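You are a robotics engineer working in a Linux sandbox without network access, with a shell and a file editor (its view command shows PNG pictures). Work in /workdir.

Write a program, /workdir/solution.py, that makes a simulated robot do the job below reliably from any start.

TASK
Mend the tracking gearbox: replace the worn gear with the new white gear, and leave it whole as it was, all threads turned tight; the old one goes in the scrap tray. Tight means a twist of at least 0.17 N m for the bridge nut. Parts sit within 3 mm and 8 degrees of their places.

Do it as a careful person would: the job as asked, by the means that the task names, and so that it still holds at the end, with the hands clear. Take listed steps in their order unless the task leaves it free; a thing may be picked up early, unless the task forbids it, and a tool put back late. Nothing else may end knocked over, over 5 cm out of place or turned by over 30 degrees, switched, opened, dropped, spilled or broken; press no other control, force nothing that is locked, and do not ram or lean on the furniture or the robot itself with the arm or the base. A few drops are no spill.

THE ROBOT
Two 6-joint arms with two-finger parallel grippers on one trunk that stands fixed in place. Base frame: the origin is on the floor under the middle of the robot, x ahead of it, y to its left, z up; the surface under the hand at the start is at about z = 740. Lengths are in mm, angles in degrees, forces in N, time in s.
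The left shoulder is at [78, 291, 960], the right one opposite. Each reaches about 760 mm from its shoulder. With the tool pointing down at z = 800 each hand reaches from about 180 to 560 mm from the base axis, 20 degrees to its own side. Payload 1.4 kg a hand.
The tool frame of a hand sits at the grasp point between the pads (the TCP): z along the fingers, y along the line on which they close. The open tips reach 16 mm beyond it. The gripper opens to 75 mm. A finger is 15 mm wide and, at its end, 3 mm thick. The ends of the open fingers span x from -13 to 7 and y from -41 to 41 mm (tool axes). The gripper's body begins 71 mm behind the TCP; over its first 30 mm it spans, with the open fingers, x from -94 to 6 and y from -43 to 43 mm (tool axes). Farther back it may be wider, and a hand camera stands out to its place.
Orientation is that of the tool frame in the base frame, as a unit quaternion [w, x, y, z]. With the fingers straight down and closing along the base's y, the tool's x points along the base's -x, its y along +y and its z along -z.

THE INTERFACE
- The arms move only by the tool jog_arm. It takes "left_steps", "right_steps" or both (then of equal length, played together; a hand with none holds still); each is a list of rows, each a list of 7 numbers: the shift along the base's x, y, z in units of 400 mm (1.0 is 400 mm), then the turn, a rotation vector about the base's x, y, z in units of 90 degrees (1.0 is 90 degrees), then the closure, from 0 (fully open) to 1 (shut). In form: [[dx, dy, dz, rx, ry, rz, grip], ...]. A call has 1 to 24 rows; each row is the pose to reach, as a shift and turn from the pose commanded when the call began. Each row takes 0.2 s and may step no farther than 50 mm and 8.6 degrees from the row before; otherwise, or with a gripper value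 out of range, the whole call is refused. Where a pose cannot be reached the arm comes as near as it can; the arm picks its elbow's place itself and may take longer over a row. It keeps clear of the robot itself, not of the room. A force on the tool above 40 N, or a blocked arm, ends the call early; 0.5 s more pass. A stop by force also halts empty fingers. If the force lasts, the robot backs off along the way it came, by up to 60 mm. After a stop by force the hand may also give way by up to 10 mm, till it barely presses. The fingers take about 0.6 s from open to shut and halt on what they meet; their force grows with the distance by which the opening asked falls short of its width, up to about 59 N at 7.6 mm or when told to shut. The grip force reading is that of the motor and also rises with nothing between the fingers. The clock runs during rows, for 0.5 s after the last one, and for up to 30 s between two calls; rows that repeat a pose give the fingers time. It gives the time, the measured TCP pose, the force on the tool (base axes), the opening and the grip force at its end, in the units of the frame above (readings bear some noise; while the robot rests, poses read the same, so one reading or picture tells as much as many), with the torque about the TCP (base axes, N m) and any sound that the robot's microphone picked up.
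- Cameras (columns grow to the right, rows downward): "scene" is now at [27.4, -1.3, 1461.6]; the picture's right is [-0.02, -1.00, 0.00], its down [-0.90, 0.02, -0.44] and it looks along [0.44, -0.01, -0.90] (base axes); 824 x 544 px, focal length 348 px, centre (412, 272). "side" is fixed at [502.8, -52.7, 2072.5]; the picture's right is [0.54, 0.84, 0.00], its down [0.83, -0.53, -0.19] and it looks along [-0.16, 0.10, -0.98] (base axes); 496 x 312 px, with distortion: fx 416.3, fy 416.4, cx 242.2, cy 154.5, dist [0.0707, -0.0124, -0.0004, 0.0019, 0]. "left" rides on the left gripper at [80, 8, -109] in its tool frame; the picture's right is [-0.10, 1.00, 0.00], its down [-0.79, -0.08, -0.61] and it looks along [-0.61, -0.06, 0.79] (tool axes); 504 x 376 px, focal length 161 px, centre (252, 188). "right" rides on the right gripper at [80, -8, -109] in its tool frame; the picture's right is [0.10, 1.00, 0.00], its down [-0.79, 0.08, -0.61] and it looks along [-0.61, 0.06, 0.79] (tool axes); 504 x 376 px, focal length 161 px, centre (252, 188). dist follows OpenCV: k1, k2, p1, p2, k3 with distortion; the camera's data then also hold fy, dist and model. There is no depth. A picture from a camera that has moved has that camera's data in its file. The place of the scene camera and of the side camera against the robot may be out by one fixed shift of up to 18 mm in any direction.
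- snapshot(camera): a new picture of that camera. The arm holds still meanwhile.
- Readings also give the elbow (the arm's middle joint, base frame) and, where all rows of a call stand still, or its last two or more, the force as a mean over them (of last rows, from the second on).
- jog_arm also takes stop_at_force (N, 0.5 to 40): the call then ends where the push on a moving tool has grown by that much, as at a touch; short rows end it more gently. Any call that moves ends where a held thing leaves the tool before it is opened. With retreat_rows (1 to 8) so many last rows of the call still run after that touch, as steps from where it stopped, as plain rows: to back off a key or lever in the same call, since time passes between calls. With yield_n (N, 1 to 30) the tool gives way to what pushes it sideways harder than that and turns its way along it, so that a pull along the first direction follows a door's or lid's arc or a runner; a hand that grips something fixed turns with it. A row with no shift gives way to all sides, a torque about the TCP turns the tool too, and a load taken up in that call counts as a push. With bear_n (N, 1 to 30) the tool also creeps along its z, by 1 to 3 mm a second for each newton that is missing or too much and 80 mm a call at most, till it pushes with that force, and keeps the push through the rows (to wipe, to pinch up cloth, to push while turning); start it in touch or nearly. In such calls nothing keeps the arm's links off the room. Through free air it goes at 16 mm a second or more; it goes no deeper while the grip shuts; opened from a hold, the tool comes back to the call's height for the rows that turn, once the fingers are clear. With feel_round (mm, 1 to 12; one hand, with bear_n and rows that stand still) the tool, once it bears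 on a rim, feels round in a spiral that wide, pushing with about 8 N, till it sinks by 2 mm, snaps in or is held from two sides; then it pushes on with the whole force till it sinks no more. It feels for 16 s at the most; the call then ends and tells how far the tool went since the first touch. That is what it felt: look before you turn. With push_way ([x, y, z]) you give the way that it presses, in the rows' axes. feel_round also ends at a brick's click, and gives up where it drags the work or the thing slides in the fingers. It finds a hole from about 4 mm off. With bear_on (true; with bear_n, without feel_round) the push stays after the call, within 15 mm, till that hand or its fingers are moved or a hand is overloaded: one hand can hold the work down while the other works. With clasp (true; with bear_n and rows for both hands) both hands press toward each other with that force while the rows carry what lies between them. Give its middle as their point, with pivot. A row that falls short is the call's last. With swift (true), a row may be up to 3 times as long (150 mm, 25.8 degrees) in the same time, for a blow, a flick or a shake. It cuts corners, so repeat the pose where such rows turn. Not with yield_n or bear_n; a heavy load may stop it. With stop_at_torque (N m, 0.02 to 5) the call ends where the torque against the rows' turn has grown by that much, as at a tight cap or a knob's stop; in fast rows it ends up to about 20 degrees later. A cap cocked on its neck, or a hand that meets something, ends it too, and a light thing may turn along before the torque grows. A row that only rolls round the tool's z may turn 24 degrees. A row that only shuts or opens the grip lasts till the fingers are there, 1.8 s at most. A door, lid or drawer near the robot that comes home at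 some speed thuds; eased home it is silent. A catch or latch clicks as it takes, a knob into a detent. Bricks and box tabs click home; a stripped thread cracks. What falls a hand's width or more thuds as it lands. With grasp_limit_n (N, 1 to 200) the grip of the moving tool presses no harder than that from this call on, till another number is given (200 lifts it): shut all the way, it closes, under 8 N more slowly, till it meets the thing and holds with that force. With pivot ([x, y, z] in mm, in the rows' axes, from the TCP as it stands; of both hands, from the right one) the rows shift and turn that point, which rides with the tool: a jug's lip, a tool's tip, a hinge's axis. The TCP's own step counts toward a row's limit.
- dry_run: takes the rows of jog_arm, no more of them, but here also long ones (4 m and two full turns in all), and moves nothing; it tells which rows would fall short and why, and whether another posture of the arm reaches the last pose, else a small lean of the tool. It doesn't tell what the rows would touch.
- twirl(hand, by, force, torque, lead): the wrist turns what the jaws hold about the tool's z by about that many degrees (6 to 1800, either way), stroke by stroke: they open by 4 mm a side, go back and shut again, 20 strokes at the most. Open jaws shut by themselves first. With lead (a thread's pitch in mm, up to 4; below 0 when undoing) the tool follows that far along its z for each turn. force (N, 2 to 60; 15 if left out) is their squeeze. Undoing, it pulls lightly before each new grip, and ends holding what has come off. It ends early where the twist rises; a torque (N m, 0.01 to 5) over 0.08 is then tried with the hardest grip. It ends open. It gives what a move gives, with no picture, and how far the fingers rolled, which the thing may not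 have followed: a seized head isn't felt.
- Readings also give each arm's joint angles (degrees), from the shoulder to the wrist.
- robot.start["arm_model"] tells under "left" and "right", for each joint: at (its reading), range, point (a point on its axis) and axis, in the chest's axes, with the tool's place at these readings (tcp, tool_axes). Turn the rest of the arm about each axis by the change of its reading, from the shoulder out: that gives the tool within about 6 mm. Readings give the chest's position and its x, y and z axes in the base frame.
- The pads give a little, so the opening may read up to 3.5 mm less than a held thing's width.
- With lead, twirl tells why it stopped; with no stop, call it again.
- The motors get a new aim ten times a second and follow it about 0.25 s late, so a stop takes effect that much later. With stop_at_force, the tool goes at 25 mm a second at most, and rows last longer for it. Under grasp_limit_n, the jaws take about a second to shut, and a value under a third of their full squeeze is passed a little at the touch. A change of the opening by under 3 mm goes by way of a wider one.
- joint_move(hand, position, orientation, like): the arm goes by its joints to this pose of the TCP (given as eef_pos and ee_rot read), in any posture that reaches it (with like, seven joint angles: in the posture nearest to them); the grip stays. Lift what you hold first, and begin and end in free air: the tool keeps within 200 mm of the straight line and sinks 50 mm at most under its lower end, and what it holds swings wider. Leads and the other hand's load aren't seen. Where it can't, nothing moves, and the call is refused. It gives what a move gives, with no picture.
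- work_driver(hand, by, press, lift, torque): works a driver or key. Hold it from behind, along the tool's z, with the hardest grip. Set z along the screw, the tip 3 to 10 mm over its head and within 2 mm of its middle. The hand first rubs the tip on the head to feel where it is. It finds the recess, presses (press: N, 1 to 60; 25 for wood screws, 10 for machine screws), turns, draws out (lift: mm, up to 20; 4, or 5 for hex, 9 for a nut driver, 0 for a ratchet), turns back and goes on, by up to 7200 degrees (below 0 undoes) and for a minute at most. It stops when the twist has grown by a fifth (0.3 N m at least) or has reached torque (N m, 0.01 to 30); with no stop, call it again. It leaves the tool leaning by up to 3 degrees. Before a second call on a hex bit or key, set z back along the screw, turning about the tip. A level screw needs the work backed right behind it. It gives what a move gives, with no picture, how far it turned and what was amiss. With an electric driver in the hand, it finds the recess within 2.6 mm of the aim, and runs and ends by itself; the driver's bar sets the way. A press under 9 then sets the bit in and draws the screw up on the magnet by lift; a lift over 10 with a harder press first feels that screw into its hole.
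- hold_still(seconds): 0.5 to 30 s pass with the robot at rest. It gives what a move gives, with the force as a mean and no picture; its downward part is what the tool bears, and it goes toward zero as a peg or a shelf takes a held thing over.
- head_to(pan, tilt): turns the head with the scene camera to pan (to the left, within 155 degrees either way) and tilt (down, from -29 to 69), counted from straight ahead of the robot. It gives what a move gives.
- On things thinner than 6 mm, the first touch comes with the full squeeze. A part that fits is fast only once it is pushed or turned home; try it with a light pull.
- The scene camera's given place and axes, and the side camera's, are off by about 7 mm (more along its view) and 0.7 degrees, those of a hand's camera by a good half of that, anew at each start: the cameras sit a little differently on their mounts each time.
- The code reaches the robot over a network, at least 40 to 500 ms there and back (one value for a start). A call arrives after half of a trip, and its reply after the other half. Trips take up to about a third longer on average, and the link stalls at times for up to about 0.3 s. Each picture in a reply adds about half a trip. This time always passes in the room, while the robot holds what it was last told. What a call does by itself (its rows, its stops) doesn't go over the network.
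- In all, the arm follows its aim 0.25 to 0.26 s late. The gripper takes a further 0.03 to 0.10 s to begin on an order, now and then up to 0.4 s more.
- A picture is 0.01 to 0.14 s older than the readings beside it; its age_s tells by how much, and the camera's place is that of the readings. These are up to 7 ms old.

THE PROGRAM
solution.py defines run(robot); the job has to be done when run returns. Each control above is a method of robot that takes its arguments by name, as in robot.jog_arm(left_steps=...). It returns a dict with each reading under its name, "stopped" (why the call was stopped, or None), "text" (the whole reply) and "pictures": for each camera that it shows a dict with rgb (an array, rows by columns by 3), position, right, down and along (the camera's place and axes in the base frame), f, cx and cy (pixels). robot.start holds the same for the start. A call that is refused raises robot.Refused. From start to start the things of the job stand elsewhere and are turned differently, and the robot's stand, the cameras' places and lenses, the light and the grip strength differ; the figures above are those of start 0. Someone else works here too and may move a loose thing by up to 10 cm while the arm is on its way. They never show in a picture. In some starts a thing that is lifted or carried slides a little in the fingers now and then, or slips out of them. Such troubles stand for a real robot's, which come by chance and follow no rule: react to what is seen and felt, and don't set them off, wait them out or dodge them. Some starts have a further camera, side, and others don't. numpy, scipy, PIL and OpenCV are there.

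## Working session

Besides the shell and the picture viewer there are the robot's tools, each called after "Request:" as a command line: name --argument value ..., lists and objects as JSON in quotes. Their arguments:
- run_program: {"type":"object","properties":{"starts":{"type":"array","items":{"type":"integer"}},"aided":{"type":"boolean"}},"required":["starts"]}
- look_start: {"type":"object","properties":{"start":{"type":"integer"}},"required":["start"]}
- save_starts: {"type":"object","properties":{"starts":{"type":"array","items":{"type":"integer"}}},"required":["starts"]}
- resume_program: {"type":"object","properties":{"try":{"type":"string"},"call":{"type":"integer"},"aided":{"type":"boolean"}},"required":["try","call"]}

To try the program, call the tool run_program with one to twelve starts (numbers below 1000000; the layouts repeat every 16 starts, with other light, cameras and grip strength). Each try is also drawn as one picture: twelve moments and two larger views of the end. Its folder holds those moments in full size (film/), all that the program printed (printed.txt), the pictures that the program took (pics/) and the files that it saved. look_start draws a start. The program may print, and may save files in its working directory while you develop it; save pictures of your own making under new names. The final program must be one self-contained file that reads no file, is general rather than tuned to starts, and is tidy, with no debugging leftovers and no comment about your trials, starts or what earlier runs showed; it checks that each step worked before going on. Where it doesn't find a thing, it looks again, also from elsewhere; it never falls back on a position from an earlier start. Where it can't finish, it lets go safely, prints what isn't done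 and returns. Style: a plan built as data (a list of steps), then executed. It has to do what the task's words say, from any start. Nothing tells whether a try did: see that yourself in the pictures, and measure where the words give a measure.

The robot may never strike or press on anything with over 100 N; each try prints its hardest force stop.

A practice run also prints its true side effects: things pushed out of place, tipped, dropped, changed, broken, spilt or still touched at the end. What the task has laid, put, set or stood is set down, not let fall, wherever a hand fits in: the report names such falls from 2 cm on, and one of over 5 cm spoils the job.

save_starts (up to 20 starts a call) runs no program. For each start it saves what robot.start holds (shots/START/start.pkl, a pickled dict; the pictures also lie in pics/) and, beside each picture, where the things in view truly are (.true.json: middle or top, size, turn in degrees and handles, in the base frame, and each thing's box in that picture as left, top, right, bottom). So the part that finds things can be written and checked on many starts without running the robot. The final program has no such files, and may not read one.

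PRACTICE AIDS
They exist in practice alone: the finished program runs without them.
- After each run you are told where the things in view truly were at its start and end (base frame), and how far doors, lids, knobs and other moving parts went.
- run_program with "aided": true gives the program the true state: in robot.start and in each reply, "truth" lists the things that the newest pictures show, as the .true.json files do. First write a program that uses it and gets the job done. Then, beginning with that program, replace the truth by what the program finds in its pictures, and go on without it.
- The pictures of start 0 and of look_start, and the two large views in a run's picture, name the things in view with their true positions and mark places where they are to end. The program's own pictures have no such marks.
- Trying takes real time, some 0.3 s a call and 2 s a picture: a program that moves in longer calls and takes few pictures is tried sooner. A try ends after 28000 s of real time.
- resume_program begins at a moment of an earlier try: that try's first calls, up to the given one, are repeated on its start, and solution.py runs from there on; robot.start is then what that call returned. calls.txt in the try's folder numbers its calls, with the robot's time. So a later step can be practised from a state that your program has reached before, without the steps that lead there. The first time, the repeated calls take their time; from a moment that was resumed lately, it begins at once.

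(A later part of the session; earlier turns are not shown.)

View /workdir/start0/pics/000_scene.png

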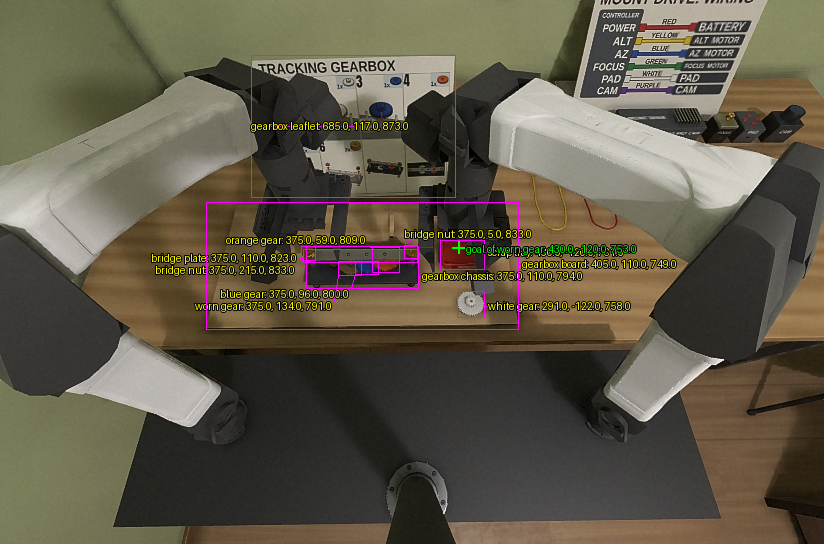

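```bash
cd /workdir/runs; for s in 0 1 2 3 5 6 8 13; do echo "== $s"; grep "torque\|stroke.*False" 012_start$s/trace.txt | awk '{ if ($2=="torque") printf "%s(%s|%s|y%s g%s) ", $5,$6,$13,$(NF-8),$9; else print "\n" $0 }' | cut -c1-900; echo; done; cat 012_start*/printed.txt | cut -c1-500
```

```text
== 0

   NOTE 298 stopped in row 5 (left hand): the torque grew by the amount asked; the commanded pose is now the measured one

  298 stroke left nut 0.43 False L gap 23.6 Fz 0 Mz -0.04 | true [  0 105  85] yaw -65 tilt 0 err [-0.   0.  -0.2] mytilt 0.0
24.0(24.21|0.06|y-65 g37.6) 20.0(20.2|0.05|y-65 g37.6) 12.0(12.16|0.06|y-73 g23.6) 8.0(8.41|0.09|y-77 g23.6) 4.0(4.39|0.06|y-81 g23.6) 0.0(0.12|0.06|y-85 g23.6) -4.0(-3.69|0.07|y-89 g23.6) -8.0(-7.65|0.08|y-93 g23.6) -12.0(-11.82|0.09|y-97 g23.6) -16.0(-15.86|0.04|y-102 g23.6) -20.0(-19.63|0.10|y-105 g23.6) -24.0(-23.62|0.05|y-109 g23.6) -28.0(-27.82|0.09|y-114 g23.4) 
   NOTE 317 stopped in row 8 (left hand): the torque grew by the amount asked; the commanded pose is now the measured one

  317 stroke left nut 0.34 False L gap 23.2 Fz 1 Mz -0.04 | true [  1 105  85] yaw -146 tilt 0 err [-1.   0.  -0.3] mytilt 0.0
24.0(24.57|0.04|y-146 g37.2) 20.0(20.29|0.03|y-146 g37.2) 12.0(12.3|0.03|y-154 g23.6) 8.0(8.54|0.07|y-157 g23.6) 4.0(4.47|0.06|y-162 g23.6) 0.0(0.49|0.07|y-165 g23.6) -4.0(-3.49|0.07|y-169 g23.6) -8.0(-7.52|0.08|y-173 g23.6) -12.0(-11.26|0.07|y-177 g23.6) -16.0(-15.69|0.09|y178 g23.8) -20.0(-19.48|0.07|y175 g23.8) -24.0(-23.44|0.10|y171 g23.8) -28.0(-27.33|0.08|y167 g23.8) 
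   NOTE 336 stopped in row 5 (left hand): the torque grew by the amount asked; the commanded pose is now the measured one

  336 stroke left nut 0.32 False L gap 23.6 Fz 0 Mz -0.04 | true [  1 105  85] yaw 159 tilt 0 err [-1.   0.  -0.3] mytilt 0.0
24.0(23.86|0.03|y159 g37.6) 20.0(20.13|0.01|y159 g37.6) 12.0(12.22|0.05|y151 g23.6) 8.0(8.54|0.10|y148 g23.6) 4.0(4.43|0.10|y144 g23.6) 0.0(0.44|0.05|y140 g23.6) -4.0(-3.39|0.11|y136 g23.6) -8.0(-7.15|0.12|y132 g23.6) -12.0(-11.24|0.10|y128 g23.6) -16.0(-14.87|0.17|y125 g23.6) -20.0(-18.73|0.17|y121 g23.6) -24.0(-22.31|0.22|y118 g23.6) -28.0(-26.02|0.32|y114 g23.6) 
   NOTE 355 stopped in row 5 (left hand): the torque grew by the amount asked; the commanded pose is now the measured one

  355 stroke left nut 0.31 False L gap 23.8 Fz 1 Mz -0.10 | true [  1 105  84] yaw 111 tilt 0 err [-1.   0.   0.7] mytilt 0.0
24.0(24.04|0.02|y111 g37.8) 20.0(20.29|0.07|y111 g37.8) 12.0(14.99|0.43|y106 g23.2) 
   NOTE 399 stopped in row 11 (right hand): the torque grew by the amount asked; the commanded pose is now the measured one

  399 stroke right nut 4.34 False R gap 23.4 Fz 0 Mz 0.02 | true [   0 -105   89] yaw 24 tilt 0 err [-0.  -0.  -0.3] mytilt 0.0
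24.0(24.09|0.03|y24 g37.4) 20.0(20.2|0.06|y24 g37.4) 12.0(12.18|0.04|y16 g23.4) 8.0(8.37|0.04|y12 g23.4) 4.0(4.05|0.10|y8 g23.4) 0.0(0.31|0.08|y4 g23.4) -4.0(-3.84|0.08|y0 g23.4) -8.0(-7.63|0.07|y-4 g23.4) -12.0(-11.72|0.09|y-8 g23.4) -16.0(-15.74|0.07|y-12 g23.4) -20.0(-19.83|0.06|y-17 g23.4) -24.0(-23.77|0.07|y-21 g23.4) -28.0(-27.86|0.07|y-25 g23.4) 
   NOTE 430 stopped in row 10 (right hand): the torque grew by the amount asked; the commanded pose is now the measured one

  430 stroke right nut 1.7 False R gap 23.6 Fz 1 Mz -0.03 | true [   0 -105   86] yaw 105 tilt 0 err [-0.  -0.   0.1] mytilt 0.0
24.0(24.05|0.01|y105 g37.6) 20.0(20.51|0.02|y105 g37.6) 12.0(12.48|0.09|y98 g23.2) 8.0(8.33|0.06|y94 g23.2) 4.0(4.24|0.02|y90 g23.2) 0.0(0.53|0.05|y86 g23.2) -4.0(-3.61|0.05|y82 g23.2) -8.0(-7.78|0.05|y78 g23.2) -12.0(-11.57|0.09|y74 g23.2) -16.0(-15.74|0.04|y70 g23.2) -20.0(-19.64|0.11|y66 g23.2) -24.0(-23.28|0.06|y63 g23.2) -28.0(-27.49|0.08|y58 g23.2) 
   NOTE 455 stopped in row 18 (right hand): the torque grew by the amount asked; the commanded pose is now the measured one

  455 stroke right nut 0.28 False R gap 23.6 Fz 0 Mz 0.01 | true [   0 -105   84] yaw -94 tilt 0 err [-0.  -0.   0.7] mytilt 0.0
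24.0(23.95|0.00|y-94 g37.6) 20.0(20.22|0.03|y-94 g37.6) 12.0(12.58|0.08|y-102 g23.6) 8.0(9.02|0.18|y-106 g23.6) 4.0(5.31|0.16|y-109 g23.6) 0.0(1.42|0.20|y-113 g23.6) -4.0(-2.17|0.28|y-117 g23.6) -8.0(-5.65|0.31|y-120 g23.6) -12.0(-9.34|0.36|y-124 g23.6) 

== 1

   NOTE 268 stopped in row 11 (left hand): the torque grew by the amount asked; the commanded pose is now the measured one

  268 stroke left nut 5.44 False L gap 23.4 Fz -1 Mz -0.02 | true [ -1 105  90] yaw -33 tilt 0 err [ 1.  -0.  -0.2] mytilt 0.0
24.0(24.14|0.03|ytilt g37.4) 20.0(20.12|0.03|ytilt g37.4) 12.0(12.1|0.02|ytilt g23.4) 8.0(8.25|0.08|ytilt g23.4) 4.0(4.5|0.05|ytilt g23.4) 0.0(0.27|0.04|ytilt g23.4) -4.0(-3.95|0.02|ytilt g23.4) -8.0(-7.71|0.02|ytilt g23.4) -12.0(-11.82|0.04|ytilt g23.4) -16.0(-15.51|0.07|ytilt g23.4) -20.0(-19.67|0.00|ytilt g23.4) -24.0(-23.7|0.04|ytilt g23.4) -28.0(-27.66|0.04|ytilt g23.4) 
   NOTE 314 stopped in row 19 (left hand): the torque grew by the amount asked; the commanded pose is now the measured one

  314 stroke left nut 0.11 False L gap 23.8 Fz 1 Mz -0.07 | true [ -1 105  84] yaw 159 tilt 0 err [ 1.  -0.   0.5] mytilt 0.0
24.0(23.97|0.02|ytilt g37.6) 20.0(20.22|0.05|ytilt g37.6) 12.0(13.48|0.23|ytilt g23.6) 8.0(9.66|0.24|ytilt g23.6) 4.0(6.06|0.26|ytilt g23.6) 0.0(2.49|0.34|ytilt g23.6) -4.0(-1.29|0.43|ytilt g23.6) 
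   NOTE 365 stopped in row 10 (right hand): the torque grew by the amount asked; the commanded pose is now the measured one

  365 stroke right nut 2.81 False R gap 23.8 Fz 0 Mz -0.04 | true [   0 -105   87] yaw -149 tilt 0 err [-0.   0.   0.2] mytilt 0.0
24.0(24.21|0.02|y-149 g37.6) 20.0(20.25|0.04|y-149 g37.6) 12.0(12.41|0.01|y-157 g23.4) 8.0(8.28|0.11|y-161 g23.4) 4.0(4.62|0.08|y-165 g23.4) 0.0(0.49|0.06|y-169 g23.4) -4.0(-3.58|0.10|y-173 g23.4) -8.0(-7.46|0.13|y-177 g23.4) -12.0(-11.53|0.08|y179 g23.4) -16.0(-15.49|0.08|y175 g23.4) -20.0(-19.38|0.09|y171 g23.4) -24.0(-23.39|0.11|y167 g23.4) -28.0(-27.66|0.09|y163 g23.4) 
   NOTE 384 stopped in row 11 (right hand): the torque grew by the amount asked; the commanded pose is now the measured one

  384 stroke right nut 2.3 False R gap 23.6 Fz -0 Mz -0.04 | true [   0 -105   87] yaw -21 tilt 0 err [ 0.   0.  -0.3] mytilt 0.0
24.0(24.29|0.07|ytilt g37.4) 20.0(20.08|0.02|ytilt g37.4) 12.0(12.54|0.07|ytilt g23.6) 8.0(8.31|0.07|ytilt g23.6) 4.0(4.62|0.07|ytilt g23.6) 0.0(0.35|0.05|ytilt g23.6) -4.0(-3.59|0.08|ytilt g23.6) -8.0(-7.66|0.07|ytilt g23.6) -12.0(-11.72|0.09|ytilt g23.6) -16.0(-15.65|0.10|ytilt g23.6) -20.0(-19.47|0.08|y-61 g23.6) -24.0(-23.71|0.06|y-66 g23.6) -28.0(-27.74|0.08|y-70 g23.6) 
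   NOTE 412 stopped in row 7 (right hand): the torque grew by the amount asked; the commanded pose is now the measured one

  412 stroke right nut 0.54 False R gap 23.2 Fz 0 Mz -0.03 | true [   0 -105   85] yaw 17 tilt 0 err [-0.   0.  -0.1] mytilt 0.0
24.0(24.07|0.08|y17 g37.0) 20.0(19.85|0.04|y17 g37.0) 12.0(12.25|0.07|y9 g23.8) 8.0(8.52|0.10|y5 g23.8) 4.0(4.38|0.08|y1 g23.8) 0.0(0.38|0.07|y-3 g23.8) -4.0(-3.69|0.04|y-7 g23.8) -8.0(-7.54|0.03|y-11 g23.8) -12.0(-11.45|0.09|y-15 g23.8) -16.0(-15.48|0.07|y-19 g23.8) -20.0(-19.32|0.06|y-22 g23.8) -24.0(-23.51|0.09|y-26 g23.8) -28.0(-27.62|0.07|y-31 g23.8) 
   NOTE 431 stopped in row 8 (right hand): the torque grew by the amount asked; the commanded pose is now the measured one

  431 stroke right nut 0.44 False R gap 23.6 Fz 1 Mz -0.03 | true [  -1 -105   84] yaw -67 tilt 0 err [1.  0.  0.8] mytilt 0.0
24.0(23.92|0.03|y-67 g37.6) 20.0(19.95|0.05|y-67 g37.6) 12.0(12.12|0.09|y-74 g23.6) 8.0(8.55|0.07|y-78 g23.6) 4.0(4.62|0.10|y-82 g23.6) 0.0(0.71|0.11|y-85 g23.6) -4.0(-3.2|0.14|y-89 g23.6) -8.0(-6.92|0.24|y-93 g23.6) -12.0(-10.9|0.20|y-97 g23.6) -16.0(-14.51|0.27|y-100 g23.6) -20.0(-18.12|0.28|y-103 g23.6) -24.0(-21.88|0.33|y-105 g23.4) -28.0(-26.1|0.30|y-106 g23.2) 
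   NOTE 450 stopped in row 3 (right hand): the torque grew by the amount asked; the commanded pose is now the measured one

  450 stroke right nut 0.44 False R gap 23.4 Fz 1 Mz -0.06 | true [   0 -105   84] yaw -105 tilt 0 err [-0.   0.   0.8] mytilt 0.0
24.0(24.01|0.04|y-105 g37.4) 20.0(20.35|0.04|y-105 g37.4) 12.0(14.74|0.44|y-110 g23.8) 

== 2

   NOTE 316 stopped in row 9 (left hand): the torque grew by the amount asked; the commanded pose is now the measured one

  316 stroke left nut 1.2 False L gap 23.5 Fz -1 Mz -0.08 | true [  0 105  86] yaw -151 tilt 0 err [-0.   0.  -0.4] mytilt 0.0
24.0(24.16|-0.01|y-151 g37.4) 20.0(20.37|0.03|y-151 g37.4) 12.0(12.52|0.04|y-158 g23.8) 8.0(8.27|0.06|y-162 g23.8) 4.0(4.26|0.10|y-166 g23.8) 0.0(0.57|0.08|y-170 g23.8) -4.0(-3.44|0.10|y-174 g23.8) -8.0(-7.77|0.08|y-178 g23.8) -12.0(-11.59|0.07|y178 g23.8) -16.0(-15.6|0.04|y174 g23.8) -20.0(-19.67|0.11|y170 g23.8) -24.0(-23.9|0.06|y166 g23.8) -28.0(-27.6|0.07|y162 g23.8) 
   NOTE 338 stopped in row 4 (left hand): the torque grew by the amount asked; the commanded pose is now the measured one

  338 stroke left nut 0.62 False L gap 23.8 Fz -0 Mz 0.00 | true [ -1 105  85] yaw -44 tilt 0 err [1. 0. 0.] mytilt 0.0
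24.0(24.47|0.04|y-44 g37.7) 20.0(20.08|0.05|y-44 g37.7) 12.0(12.6|0.07|y-52 g23.5) 8.0(8.58|0.08|y-56 g23.5) 4.0(4.37|0.06|y-60 g23.5) 0.0(0.6|0.04|y-64 g23.5) -4.0(-3.21|0.06|y-68 g23.5) -8.0(-7.5|0.09|y-73 g23.5) -12.0(-11.29|0.06|y-77 g23.5) -16.0(-15.57|0.06|y-81 g23.5) -20.0(-19.55|0.07|y-85 g23.5) -24.0(-23.13|0.07|y-89 g23.5) -28.0(-27.4|0.04|y-93 g23.5) 
   NOTE 357 stopped in row 23 (left hand): the torque grew by the amount asked; the commanded pose is now the measured one

  357 stroke left nut 0.21 False L gap 23.3 Fz -0 Mz -0.05 | true [  0 105  84] yaw 118 tilt 0 err [-0.   0.   0.6] mytilt 0.0
24.0(24.21|0.02|y118 g37.2) 20.0(20.23|0.03|y118 g37.2) 12.0(14.09|0.29|y112 g23.8) 8.0(10.7|0.36|y109 g23.8) 
   NOTE 423 stopped in row 5 (right hand): the torque grew by the amount asked; the commanded pose is now the measured one

  423 stroke right nut 0.43 False R gap 23.5 Fz -0 Mz -0.04 | true [   0 -105   85] yaw 68 tilt 0 err [ 0.  -0.  -0.2] mytilt 0.0
24.0(23.99|0.05|ytilt g37.7) 20.0(20.01|0.05|ytilt g37.7) 12.0(12.32|0.08|ytilt g23.5) 8.0(8.16|0.10|ytilt g23.5) 4.0(4.13|0.05|ytilt g23.5) 0.0(0.2|0.06|ytilt g23.5) -4.0(-3.69|0.07|ytilt g23.5) -8.0(-7.89|0.10|ytilt g23.5) -12.0(-11.9|0.09|ytilt g23.5) -16.0(-15.69|0.05|ytilt g23.5) -20.0(-19.88|0.07|ytilt g23.5) -24.0(-23.66|0.14|ytilt g23.5) -28.0(-27.56|0.07|ytilt g23.5) 
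   NOTE 442 stopped in row 4 (right hand): the torque grew by the amount asked; the commanded pose is now the measured one

  442 stroke right nut 0.41 False R gap 23.3 Fz 1 Mz -0.08 | true [   0 -105   85] yaw 12 tilt 0 err [ 0.  -0.  -0.2] mytilt 0.0
24.0(24.44|0.02|ytilt g37.2) 20.0(20.03|0.02|ytilt g37.2) 12.0(12.28|0.04|y3 g23.5) 8.0(8.46|0.09|y0 g23.5) 4.0(4.37|0.08|y-4 g23.5) 0.0(0.56|0.09|y-8 g23.5) -4.0(-3.74|0.07|y-13 g23.5) -8.0(-7.24|0.08|y-16 g23.5) -12.0(-11.33|0.08|y-20 g23.5) -16.0(-15.32|0.05|y-24 g23.5) -20.0(-19.51|0.06|y-28 g23.5) -24.0(-23.48|0.08|y-33 g23.5) -28.0(-27.45|0.08|y-37 g23.5) 
   NOTE 461 stopped in row 13 (right hand): the torque grew by the amount asked; the commanded pose is now the measured one

  461 stroke right nut 0.2 False R gap 23.3 Fz 1 Mz -0.09 | true [   1 -105   84] yaw -115 tilt 0 err [-1.  -0.   0.6] mytilt 0.0
24.0(24.38|0.05|y-115 g37.2) 20.0(20.51|0.07|y-115 g37.2) 12.0(15.47|0.50|y-119 g23.3) 

== 3

   NOTE 396 stopped in row 9 (left hand): the torque grew by the amount asked; the commanded pose is now the measured one

  396 stroke left nut 2.32 False L gap 23.5 Fz -0 Mz 0.03 | true [  0 105  87] yaw -106 tilt 0 err [-0.  -0.  -0.3] mytilt 0.0
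24.0(24.21|0.05|y-106 g37.4) 20.0(20.61|0.05|y-106 g37.4) 12.0(12.44|0.09|y-113 g23.7) 8.0(8.56|0.07|y-117 g23.7) 4.0(4.79|0.11|y-121 g23.7) 0.0(0.47|0.05|y-125 g23.7) -4.0(-3.26|0.06|y-129 g23.7) -8.0(-7.45|0.05|y-133 g23.7) -12.0(-11.34|0.09|y-137 g23.7) -16.0(-15.26|0.08|y-141 g23.7) -20.0(-19.4|0.08|y-145 g23.7) -24.0(-23.42|0.06|y-149 g23.7) -28.0(-27.54|0.05|y-153 g23.7) 
   NOTE 418 stopped in row 4 (left hand): the torque grew by the amount asked; the commanded pose is now the measured one

  418 stroke left nut 1.69 False L gap 23.7 Fz 1 Mz -0.02 | true [  1 105  86] yaw -19 tilt 0 err [-1.  -0.   0.1] mytilt 0.0
24.0(24.13|0.06|y-19 g37.6) 20.0(20.46|0.06|y-19 g37.6) 12.0(12.39|0.09|y-27 g23.8) 8.0(8.63|0.04|y-31 g23.8) 4.0(4.58|0.07|y-35 g23.8) 0.0(0.62|0.08|y-39 g23.8) -4.0(-3.62|0.04|y-43 g23.8) -8.0(-7.24|0.11|y-47 g23.8) -12.0(-11.39|0.09|y-51 g23.8) -16.0(-15.19|0.06|y-55 g23.8) -20.0(-19.05|0.10|y-59 g23.8) -24.0(-23.36|0.06|y-63 g23.8) -28.0(-27.34|0.07|y-67 g23.8) 
   NOTE 440 stopped in row 10 (left hand): the torque grew by the amount asked; the commanded pose is now the measured one

  440 stroke left nut 0.68 False L gap 23.7 Fz 0 Mz -0.05 | true [  1 105  85] yaw -70 tilt 0 err [-1.  -0.   0.1] mytilt 0.0
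24.0(23.96|0.00|y-70 g37.8) 20.0(20.27|0.03|y-70 g37.8) 12.0(12.58|0.06|y-78 g23.4) 8.0(8.46|0.08|y-82 g23.4) 4.0(4.36|0.05|y-86 g23.4) 0.0(0.54|0.07|y-90 g23.4) -4.0(-3.54|0.04|y-94 g23.4) -8.0(-7.5|0.10|y-98 g23.4) -12.0(-11.69|0.06|y-102 g23.4) -16.0(-15.5|0.06|y-106 g23.4) -20.0(-19.45|0.06|y-110 g23.4) -24.0(-23.56|0.12|y-114 g23.4) -28.0(-27.66|0.07|y-118 g23.4) 
   NOTE 459 stopped in row 7 (left hand): the torque grew by the amount asked; the commanded pose is now the measured one

  459 stroke left nut 0.63 False L gap 23.2 Fz 2 Mz -0.02 | true [  2 105  85] yaw -154 tilt 0 err [-2. -0.  0.] mytilt 0.0
24.0(24.19|0.07|y-154 g37.1) 20.0(20.0|0.06|y-154 g37.1) 12.0(12.26|0.08|y-162 g23.4) 8.0(8.41|0.06|y-166 g23.4) 4.0(4.38|0.09|y-170 g23.4) 0.0(0.42|0.10|y-174 g23.4) -4.0(-3.92|0.07|y-178 g23.4) -8.0(-7.73|0.10|y178 g23.4) -12.0(-11.65|0.06|y174 g23.4) -16.0(-15.61|0.07|y170 g23.4) -20.0(-19.75|0.04|y166 g23.4) -24.0(-23.46|0.09|y162 g23.4) -28.0(-27.74|0.05|y158 g23.4) 
   NOTE 478 stopped in row 9 (left hand): the torque grew by the amount asked; the commanded pose is now the measured one

  478 stroke left nut 0.49 False L gap 23.4 Fz 0 Mz -0.07 | true [  2 105  84] yaw 115 tilt 0 err [-2.  -0.   0.9] mytilt 0.0
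24.0(23.96|0.05|y115 g37.3) 20.0(20.28|0.02|y115 g37.3) 12.0(14.75|0.42|y111 g23.4) 
   NOTE 570 stopped in row 2 (left hand): the torque grew by the amount asked; the commanded pose is now the measured one

  570 stroke right nut 0.02 False L gap 23.4 Fz 0 Mz -0.07 | true [  -2 -105   84] yaw 43 tilt 0 err [2.  0.  0.4] mytilt 0.0
24.0(23.6|0.11|y43 g37.1) 20.0(20.19|0.02|y43 g37.3) 12.0(12.57|0.10|y35 g23.8) 8.0(8.89|0.18|y32 g23.8) 4.0(4.78|0.15|y28 g23.8) 0.0(0.82|0.20|y24 g23.8) -4.0(-2.92|0.27|y20 g23.8) -8.0(-6.38|0.32|y17 g23.8) -12.0(-10.17|0.43|y13 g23.8) 

== 5

   NOTE 315 stopped in row 3 (left hand): the torque grew by the amount asked; the commanded pose is now the measured one

  315 stroke left nut 0.45 False L gap 23.8 Fz 1 Mz -0.06 | true [ -1 105  85] yaw -30 tilt 0 err [ 1.   0.  -0.1] mytilt 0.0
24.0(24.44|0.03|ytilt g37.7) 20.0(20.29|0.01|ytilt g37.7) 12.0(12.14|0.09|ytilt g23.2) 8.0(8.22|0.07|ytilt g23.2) 4.0(4.42|0.08|ytilt g23.2) 0.0(0.44|0.09|ytilt g23.2) -4.0(-3.46|0.04|ytilt g23.2) -8.0(-7.44|0.06|ytilt g23.2) -12.0(-11.35|0.08|ytilt g23.2) -16.0(-15.69|0.10|ytilt g23.2) -20.0(-19.79|0.07|ytilt g23.2) -24.0(-23.87|0.11|ytilt g23.2) -28.0(-27.36|0.10|ytilt g23.2) 
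< truncated lines 123-177 >
...23.6) 0.0(0.7|0.10|y164 g23.6) -4.0(-2.99|0.10|y160 g23.6) -8.0(-6.86|0.17|y156 g23.6) -12.0(-10.55|0.19|y152 g23.6) -16.0(-14.33|0.23|y149 g23.6) -20.0(-17.9|0.29|y145 g23.6) -24.0(-21.57|0.43|y142 g23.6) 

== 8

   NOTE 286 stopped in row 11 (left hand): the torque grew by the amount asked; the commanded pose is now the measured one

  286 stroke left nut 3.29 False L gap 23.2 Fz -0 Mz -0.02 | true [  0 105  88] yaw 51 tilt 0 err [-0.   0.  -0.3] mytilt 0.0
24.0(24.12|0.04|y50 g37.2) 20.0(20.07|0.06|y50 g37.2) 12.0(12.51|0.05|y43 g23.5) 8.0(8.49|0.04|y39 g23.5) 4.0(4.61|0.05|y35 g23.5) 0.0(0.51|0.04|y31 g23.5) -4.0(-3.5|0.07|y27 g23.5) -8.0(-7.61|0.03|y23 g23.5) -12.0(-11.48|0.02|y19 g23.5) -16.0(-15.67|0.06|y15 g23.5) -20.0(-19.37|0.06|y11 g23.5) -24.0(-23.65|0.06|y7 g23.5) -28.0(-27.7|0.05|y3 g23.5) 
   NOTE 305 stopped in row 9 (left hand): the torque grew by the amount asked; the commanded pose is now the measured one

  305 stroke left nut 2.98 False L gap 23.8 Fz -0 Mz -0.03 | true [  0 105  87] yaw -110 tilt 0 err [-0.   0.   0.4] mytilt 0.0
24.0(24.03|0.00|y-110 g37.8) 20.0(20.29|0.03|y-110 g37.8) 12.0(12.2|0.07|y-118 g23.8) 8.0(8.57|0.07|y-122 g23.8) 4.0(4.29|0.06|y-126 g23.8) 0.0(0.58|0.08|y-130 g23.8) -4.0(-3.55|0.05|y-134 g23.8) -8.0(-7.58|0.07|y-138 g23.8) -12.0(-11.48|0.10|y-142 g23.8) -16.0(-15.4|0.06|y-146 g23.8) -20.0(-19.18|0.08|y-150 g23.8) -24.0(-23.36|0.09|y-154 g23.8) -28.0(-27.85|0.07|y-158 g23.8) 
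   NOTE 336 stopped in row 3 (left hand): the torque grew by the amount asked; the commanded pose is now the measured one

  336 stroke left nut 0.76 False L gap 23.8 Fz -0 Mz -0.04 | true [  0 105  85] yaw 120 tilt 0 err [-0.   0.   0.2] mytilt 0.0
24.0(24.15|0.04|y120 g37.8) 20.0(20.37|0.01|y120 g37.8) 12.0(12.3|0.05|y112 g23.2) 8.0(8.37|0.06|y108 g23.2) 4.0(4.21|0.08|y104 g23.2) 0.0(0.23|0.07|y100 g23.2) -4.0(-3.62|0.06|y96 g23.2) -8.0(-7.5|0.04|y92 g23.2) -12.0(-11.65|0.07|y88 g23.2) -16.0(-15.67|0.04|y84 g23.2) -20.0(-19.45|0.08|y80 g23.2) -24.0(-23.76|0.07|y75 g23.2) -28.0(-27.37|0.14|y72 g23.2) 
   NOTE 355 stopped in row 17 (left hand): the torque grew by the amount asked; the commanded pose is now the measured one

  355 stroke left nut 0.47 False L gap 23.5 Fz 0 Mz -0.06 | true [  0 105  85] yaw -31 tilt 0 err [-0.   0.  -0.1] mytilt 0.0
24.0(24.29|0.04|y-31 g37.5) 20.0(19.85|0.03|y-31 g37.5) 12.0(12.39|0.10|y-39 g23.2) 8.0(8.48|0.08|y-43 g23.2) 4.0(4.33|0.13|y-47 g23.2) 0.0(0.56|0.07|y-51 g23.2) -4.0(-3.43|0.13|y-55 g23.2) -8.0(-7.07|0.10|y-58 g23.2) -12.0(-11.25|0.15|y-62 g23.2) -16.0(-14.97|0.18|y-66 g23.2) -20.0(-18.62|0.17|y-70 g23.2) -24.0(-22.58|0.22|y-74 g23.2) -28.0(-26.01|0.29|y-77 g23.2) 
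   NOTE 374 stopped in row 7 (left hand): the torque grew by the amount asked; the commanded pose is now the measured one

  374 stroke left nut 0.41 False L gap 23.2 Fz 1 Mz -0.10 | true [  0 105  84] yaw -93 tilt 0 err [-0.   0.   0.8] mytilt 0.0
24.0(24.29|0.04|y-93 g37.2) 20.0(20.25|0.03|y-93 g37.2) 12.0(15.78|0.51|y-94 g23.2) 
   NOTE 413 stopped in row 5 (left hand): the torque grew by the amount asked; the commanded pose is now the measured one

  413 stroke right nut 4.26 False L gap 23.5 Fz 3 Mz -0.08 | true [  -1 -105   89] yaw -107 tilt 0 err [ 1.   0.  -0.3] mytilt 0.0
24.0(23.96|0.03|ytilt g37.5) 20.0(20.26|0.03|ytilt g37.5) 12.0(12.22|0.07|ytilt g23.8) 8.0(8.41|0.04|ytilt g23.8) 4.0(4.37|0.07|ytilt g23.8) 0.0(0.34|0.07|ytilt g23.8) -4.0(-3.69|0.05|ytilt g23.8) -8.0(-7.39|0.06|ytilt g23.8) -12.0(-11.8|0.05|ytilt g23.8) -16.0(-15.73|0.11|ytilt g23.8) -20.0(-19.78|0.05|ytilt g23.8) -24.0(-23.53|0.07|ytilt g23.8) -28.0(-27.64|0.08|ytilt g23.8) 
   NOTE 453 stopped in row 5 (left hand): the torque grew by the amount asked; the commanded pose is now the measured one

  453 stroke right nut 0.36 False L gap 23.8 Fz 1 Mz -0.07 | true [  -1 -105   85] yaw -121 tilt 0 err [ 1.   0.  -0.2] mytilt 0.0
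24.0(24.23|0.02|ytilt g37.8) 20.0(20.52|0.01|ytilt g37.8) 12.0(12.53|0.07|ytilt g23.2) 8.0(8.44|0.09|ytilt g23.2) 4.0(4.76|0.07|ytilt g23.2) 0.0(0.81|0.09|ytilt g23.2) -4.0(-3.12|0.06|ytilt g23.2) -8.0(-7.24|0.08|ytilt g23.2) -12.0(-11.28|0.07|ytilt g23.2) -16.0(-15.19|0.06|ytilt g23.2) -20.0(-19.42|0.08|ytilt g23.2) -24.0(-23.31|0.09|ytilt g23.2) -28.0(-27.41|0.06|ytilt g23.2) 
   NOTE 472 stopped in row 5 (left hand): the torque grew by the amount asked; the commanded pose is now the measured one

  472 stroke right nut 0.34 False L gap 23.5 Fz 0 Mz -0.05 | true [  -1 -105   85] yaw -175 tilt 0 err [ 1.   0.  -0.3] mytilt 0.0
24.0(24.08|-0.03|ytilt g37.5) 20.0(20.37|0.03|ytilt g37.5) 12.0(12.46|0.05|y177 g23.5) 8.0(8.75|0.04|y173 g23.5) 4.0(4.56|0.06|y169 g23.5) 0.0(0.73|0.12|y165 g23.5) -4.0(-3.4|0.09|y161 g23.5) -8.0(-7.19|0.13|y157 g23.5) -12.0(-10.97|0.14|y153 g23.5) -16.0(-15.07|0.12|y149 g23.5) -20.0(-18.55|0.18|y145 g23.5) -24.0(-22.33|0.23|y142 g23.5) -28.0(-25.74|0.26|y138 g23.5) 
   NOTE 491 stopped in row 3 (left hand): the torque grew by the amount asked; the commanded pose is now the measured one

  491 stroke right nut 0.34 False L gap 23.2 Fz 1 Mz -0.04 | true [  -1 -105   84] yaw 137 tilt 0 err [1.  0.  0.7] mytilt 0.0
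24.0(24.6|0.03|y137 g37.2) 20.0(20.5|0.01|y137 g37.2) 12.0(14.71|0.37|y132 g23.8) 

== 13

   NOTE 305 stopped in row 5 (left hand): the torque grew by the amount asked; the commanded pose is now the measured one

  305 stroke left nut 4.29 False L gap 23.8 Fz 2 Mz -0.04 | true [ -1 105  89] yaw -114 tilt 0 err [ 1.   0.  -0.3] mytilt 0.0
24.0(23.96|0.01|ytilt g37.8) 20.0(20.1|0.03|ytilt g37.8) 12.0(12.26|0.07|ytilt g23.4) 8.0(8.31|0.03|ytilt g23.4) 4.0(4.22|0.02|ytilt g23.4) 0.0(0.39|0.09|ytilt g23.4) -4.0(-3.91|0.06|ytilt g23.4) -8.0(-7.72|0.07|ytilt g23.4) -12.0(-11.86|0.09|ytilt g23.4) -16.0(-15.51|0.06|ytilt g23.4) -20.0(-19.7|0.05|ytilt g23.4) -24.0(-23.58|0.04|ytilt g23.4) -28.0(-27.85|0.03|ytilt g23.4) 
   NOTE 324 stopped in row 5 (left hand): the torque grew by the amount asked; the commanded pose is now the measured one

  324 stroke left nut 4.26 False L gap 23.8 Fz 1 Mz -0.09 | true [ -1 105  89] yaw -174 tilt 0 err [ 1.   0.  -0.3] mytilt 0.0
24.0(24.12|-0.03|ytilt g37.8) 20.0(20.44|0.03|ytilt g37.8) 12.0(12.48|0.07|ytilt g23.4) 8.0(8.11|0.07|ytilt g23.4) 4.0(4.16|0.04|ytilt g23.4) 0.0(0.21|0.10|ytilt g23.4) -4.0(-3.67|0.05|y163 g23.4) -8.0(-7.69|0.07|y159 g23.4) -12.0(-11.8|0.04|y155 g23.4) -16.0(-15.57|0.03|y151 g23.4) -20.0(-19.39|0.03|y148 g23.4) -24.0(-23.69|0.06|y143 g23.4) -28.0(-27.85|0.04|y139 g23.4) 
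   NOTE 343 stopped in row 5 (left hand): the torque grew by the amount asked; the commanded pose is now the measured one

  343 stroke left nut 4.2 False L gap 23.8 Fz 0 Mz -0.03 | true [ -1 105  88] yaw 119 tilt 0 err [1.  0.  0.6] mytilt 0.0
24.0(24.51|0.00|y119 g37.8) 20.0(20.14|0.02|y119 g37.8) 12.0(12.61|0.07|y112 g23.8) 8.0(8.7|0.05|y108 g23.8) 4.0(4.66|0.06|y104 g23.8) 0.0(0.61|0.01|y100 g23.8) -4.0(-3.33|0.08|y96 g23.8) -8.0(-7.54|0.06|y92 g23.8) -12.0(-11.72|0.08|y88 g23.8) -16.0(-15.7|0.08|y83 g23.8) -20.0(-19.7|0.08|y80 g23.8) -24.0(-23.54|0.07|y76 g23.8) -28.0(-27.62|0.08|y72 g23.8) 
   NOTE 362 stopped in row 5 (left hand): the torque grew by the amount asked; the commanded pose is now the measured one

  362 stroke left nut 4.16 False L gap 23.4 Fz 1 Mz -0.02 | true [ -1 105  88] yaw 56 tilt 0 err [1.  0.  0.6] mytilt 0.0
24.0(24.28|0.06|y56 g37.4) 20.0(20.19|0.01|y56 g37.4) 12.0(12.46|0.08|y48 g23.8) 8.0(8.28|0.09|y44 g23.8) 4.0(4.34|0.08|y40 g23.8) 0.0(0.46|0.08|y36 g23.8) -4.0(-3.53|0.10|y32 g23.8) -8.0(-7.56|0.12|y28 g23.8) -12.0(-11.41|0.10|y24 g23.8) -16.0(-15.42|0.04|y20 g23.8) -20.0(-19.54|0.05|y16 g23.8) -24.0(-23.37|0.08|y12 g23.8) -28.0(-27.57|0.05|y8 g23.8) 
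   NOTE 381 stopped in row 5 (left hand): the torque grew by the amount asked; the commanded pose is now the measured one

  381 stroke left nut 4.11 False L gap 23.4 Fz 1 Mz -0.05 | true [ -1 105  88] yaw -11 tilt 0 err [1.  0.  0.5] mytilt 0.0
24.0(23.78|0.06|y-10 g37.4) 20.0(19.9|0.05|y-10 g37.4) 12.0(12.29|0.05|y-18 g23.4) 8.0(8.3|0.03|y-22 g23.4) 4.0(4.52|0.06|y-26 g23.4) 0.0(0.24|0.06|y-31 g23.4) -4.0(-3.93|0.08|y-35 g23.4) -8.0(-7.64|0.03|y-39 g23.4) -12.0(-11.88|0.10|y-43 g23.4) -16.0(-15.65|0.09|y-47 g23.4) -20.0(-19.46|0.10|y-51 g23.4) -24.0(-23.44|0.12|y-55 g23.4) -28.0(-27.89|0.03|y-60 g23.4) 
   NOTE 406 stopped in row 5 (left hand): the torque grew by the amount asked; the commanded pose is now the measured one

  406 stroke left nut 2.91 False L gap 23.8 Fz 0 Mz -0.06 | true [ -1 105  87] yaw -129 tilt 0 err [1.  0.  0.3] mytilt 0.0
24.0(24.33|0.04|y-129 g37.8) 20.0(20.25|0.03|y-129 g37.8) 12.0(12.46|0.10|y-137 g23.4) 8.0(8.84|0.06|y-140 g23.4) 4.0(4.49|0.07|y-145 g23.4) 0.0(0.19|0.08|y-149 g23.4) -4.0(-3.6|0.09|y-153 g23.4) -8.0(-7.43|0.08|y-157 g23.4) -12.0(-11.45|0.09|y-161 g23.4) -16.0(-15.49|0.06|y-165 g23.4) -20.0(-19.31|0.03|y-169 g23.4) -24.0(-23.13|0.07|y-173 g23.4) -28.0(-27.49|0.07|y-178 g23.4) 
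   NOTE 428 stopped in row 5 (left hand): the torque grew by the amount asked; the commanded pose is now the measured one

  428 stroke left nut 2.32 False L gap 23.4 Fz 0 Mz -0.08 | true [ -1 105  86] yaw -30 tilt 0 err [1.  0.  0.7] mytilt 0.0
24.0(24.14|0.03|y-30 g37.4) 20.0(20.14|0.06|y-30 g37.4) 12.0(12.33|0.08|y-37 g23.8) 8.0(8.47|0.10|y-41 g23.8) 4.0(4.47|0.06|y-45 g23.8) 0.0(0.43|0.05|y-49 g23.8) -4.0(-3.69|0.04|y-53 g23.8) -8.0(-7.62|0.09|y-57 g23.8) -12.0(-11.64|0.07|y-61 g23.8) -16.0(-15.43|0.09|y-65 g23.8) -20.0(-19.52|0.04|y-69 g23.8) -24.0(-23.72|0.08|y-73 g23.8) -28.0(-27.59|0.09|y-77 g23.8) 
   NOTE 456 stopped in row 4 (left hand): the torque grew by the amount asked; the commanded pose is now the measured one

  456 stroke left nut 0.67 False L gap 23.1 Fz 0 Mz -0.08 | true [ -1 105  84] yaw 94 tilt 0 err [1.  0.  1.1] mytilt 0.0
24.0(24.2|0.04|y94 g37.1) 20.0(20.31|0.00|y94 g37.1) 12.0(14.69|0.37|y94 g23.4) 
   NOTE 507 stopped in row 9 (right hand): the torque grew by the amount asked; the commanded pose is now the measured one

  507 stroke right nut 2.29 False R gap 23.8 Fz -1 Mz -0.03 | true [   1 -105   87] yaw -5 tilt 0 err [-1.  -0.  -0.3] mytilt 0.0
24.0(24.2|0.04|y-5 g37.8) 20.0(20.17|0.04|y-5 g37.8) 12.0(12.1|0.05|y-13 g23.8) 8.0(8.04|0.08|y-17 g23.8) 4.0(4.04|0.07|y-21 g23.8) 0.0(0.23|0.06|y-25 g23.8) -4.0(-3.9|0.03|y-29 g23.8) -8.0(-7.98|0.05|y-33 g23.8) -12.0(-11.92|0.06|y-37 g23.8) -16.0(-15.62|0.05|y-40 g23.8) -20.0(-19.8|0.06|y-44 g23.8) -24.0(-24.0|0.05|y-49 g23.8) -28.0(-27.96|0.05|y-53 g23.8) 
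   NOTE 532 stopped in row 5 (right hand): the torque grew by the amount asked; the commanded pose is now the measured one

  532 stroke right nut 1.12 False R gap 23.1 Fz 2 Mz -0.09 | true [   1 -105   85] yaw -113 tilt 0 err [-1.  -0.   0.5] mytilt 0.0
24.0(24.13|0.04|y-113 g38.1) 20.0(20.26|0.06|y-113 g38.1) 12.0(12.3|0.03|y-121 g23.4) 8.0(8.27|0.07|y-125 g23.4) 4.0(4.16|0.06|y-129 g23.4) 0.0(0.46|0.05|y-133 g23.4) -4.0(-3.74|0.05|y-137 g23.4) -8.0(-7.8|0.05|y-141 g23.4) -12.0(-11.85|0.02|y-145 g23.4) -16.0(-15.63|0.06|y-148 g23.4) -20.0(-19.93|0.02|y-153 g23.4) -24.0(-23.61|0.03|y-156 g23.4) -28.0(-27.38|0.04|y-160 g23.4) 
   NOTE 551 stopped in row 5 (right hand): the torque grew by the amount asked; the commanded pose is now the measured one

  551 stroke right nut 1.08 False R gap 23.4 Fz 1 Mz -0.12 | true [   1 -105   85] yaw -173 tilt 0 err [-1.  -0.   0.5] mytilt 0.0
24.0(24.04|0.03|ytilt g37.4) 20.0(20.19|0.03|ytilt g37.4) 12.0(12.47|0.02|ytilt g23.1) 8.0(8.76|0.06|ytilt g23.1) 4.0(4.48|0.12|ytilt g23.1) 0.0(0.37|0.06|ytilt g23.1) -4.0(-3.43|0.04|ytilt g23.1) -8.0(-7.43|0.05|ytilt g23.1) -12.0(-11.73|0.07|ytilt g23.1) -16.0(-15.75|0.06|ytilt g23.1) -20.0(-19.75|0.08|ytilt g23.1) -24.0(-23.77|0.03|ytilt g23.1) -28.0(-27.72|0.05|ytilt g23.1) 
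   NOTE 570 stopped in row 11 (right hand): the torque grew by the amount asked; the commanded pose is now the measured one

  570 stroke right nut 0.57 False R gap 23.4 Fz -0 Mz -0.03 | true [   0 -105   85] yaw -43 tilt 0 err [ 0. -0. -0.] mytilt 0.0
24.0(24.25|0.03|ytilt g37.4) 20.0(20.31|0.01|ytilt g37.4) 12.0(12.52|0.08|ytilt g23.4) 8.0(8.38|0.06|ytilt g23.4) 4.0(4.33|0.08|ytilt g23.4) 0.0(0.31|0.10|ytilt g23.4) -4.0(-3.51|0.05|ytilt g23.4) -8.0(-7.31|0.07|ytilt g23.4) -12.0(-11.63|0.07|ytilt g23.4) -16.0(-15.74|0.04|ytilt g23.4) -20.0(-19.74|0.06|ytilt g23.4) -24.0(-23.65|0.07|ytilt g23.4) -28.0(-27.42|0.04|ytilt g23.4) 
   NOTE 589 stopped in row 9 (right hand): the torque grew by the amount asked; the commanded pose is now the measured one

  589 stroke right nut 0.45 False R gap 23.1 Fz 1 Mz -0.11 | true [   0 -105   84] yaw -137 tilt 0 err [ 0.  -0.   0.8] mytilt 0.0
24.0(24.5|0.04|ytilt g37.1) 20.0(20.32|0.04|ytilt g37.1) 12.0(13.06|0.11|ytilt g23.4) 8.0(11.36|0.47|ytilt g23.4) 

DONE 835.7 [(366, 'put the right nut on', 'the right nut has been moved')]
DONE 876.9 []
FAILED lay the right nut aside [(38, 'undo the right nut', 'the right nut is not between the fingers'), (56, 'undo the right nut', 'the right nut is not between the fingers'), (112, 'lay the right nut aside', 'something is in the way of the right nut'), (117, 'lay the right nut aside', 'something is in the way of the right nut'), (122, 'lay the right nut aside', 'something is in the way of the right nut'), (127, 'lay the right nut aside', 'something is in the way of the right nut')]
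FAILED fit the white gear [(188, 'fit the white gear', 'the white gear is not between the fingers'), (196, 'fit the white gear', 'the white gear is not where it was'), (210, 'fit the white gear', 'the white gear is not between the fingers'), (224, 'fit the white gear', 'the white gear is not between the fingers')]
DONE 1035.2 [(235, 'put the orange gear back', 'the orange gear has been moved')]
DONE 892.3 [(208, 'put the blue gear back', 'the blue gear is not where it was')]
DONE 1009.4 [(303, 'put the plate back', 'the plate does not slide on its pin'), (330, 'put the plate back', 'the plate does not slide on its pin')]
FAILED put the worn gear in the scrap tray [(13, 'undo the right nut', 'the right hand cannot reach that far'), (17, 'undo the right nut', 'the right hand cannot reach that far'), (21, 'undo the right nut', 'the right hand cannot reach that far'), (197, 'put the worn gear in the scrap tray', 'the gearbox is not where it was'), (205, 'put the worn gear in the scrap tray', 'the gearbox is not where it was'), (213, 'put the worn gear in the scrap tray', 'the gearbox is not where it was'), (221, 'pu
DONE 882.5 [(224, 'put the orange gear back', 'the orange gear is not where it was')]
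DONE 843.0 []
DONE 873.8 [(180, 'fit the white gear', 'the white gear is not where it was')]
FAILED put the blue gear back [(203, 'put the blue gear back', 'the blue gear is not where it was'), (211, 'put the blue gear back', 'the blue gear is not where it was'), (219, 'put the blue gear back', 'the blue gear is not where it was'), (227, 'put the blue gear back', 'the blue gear is not where it was')]
```

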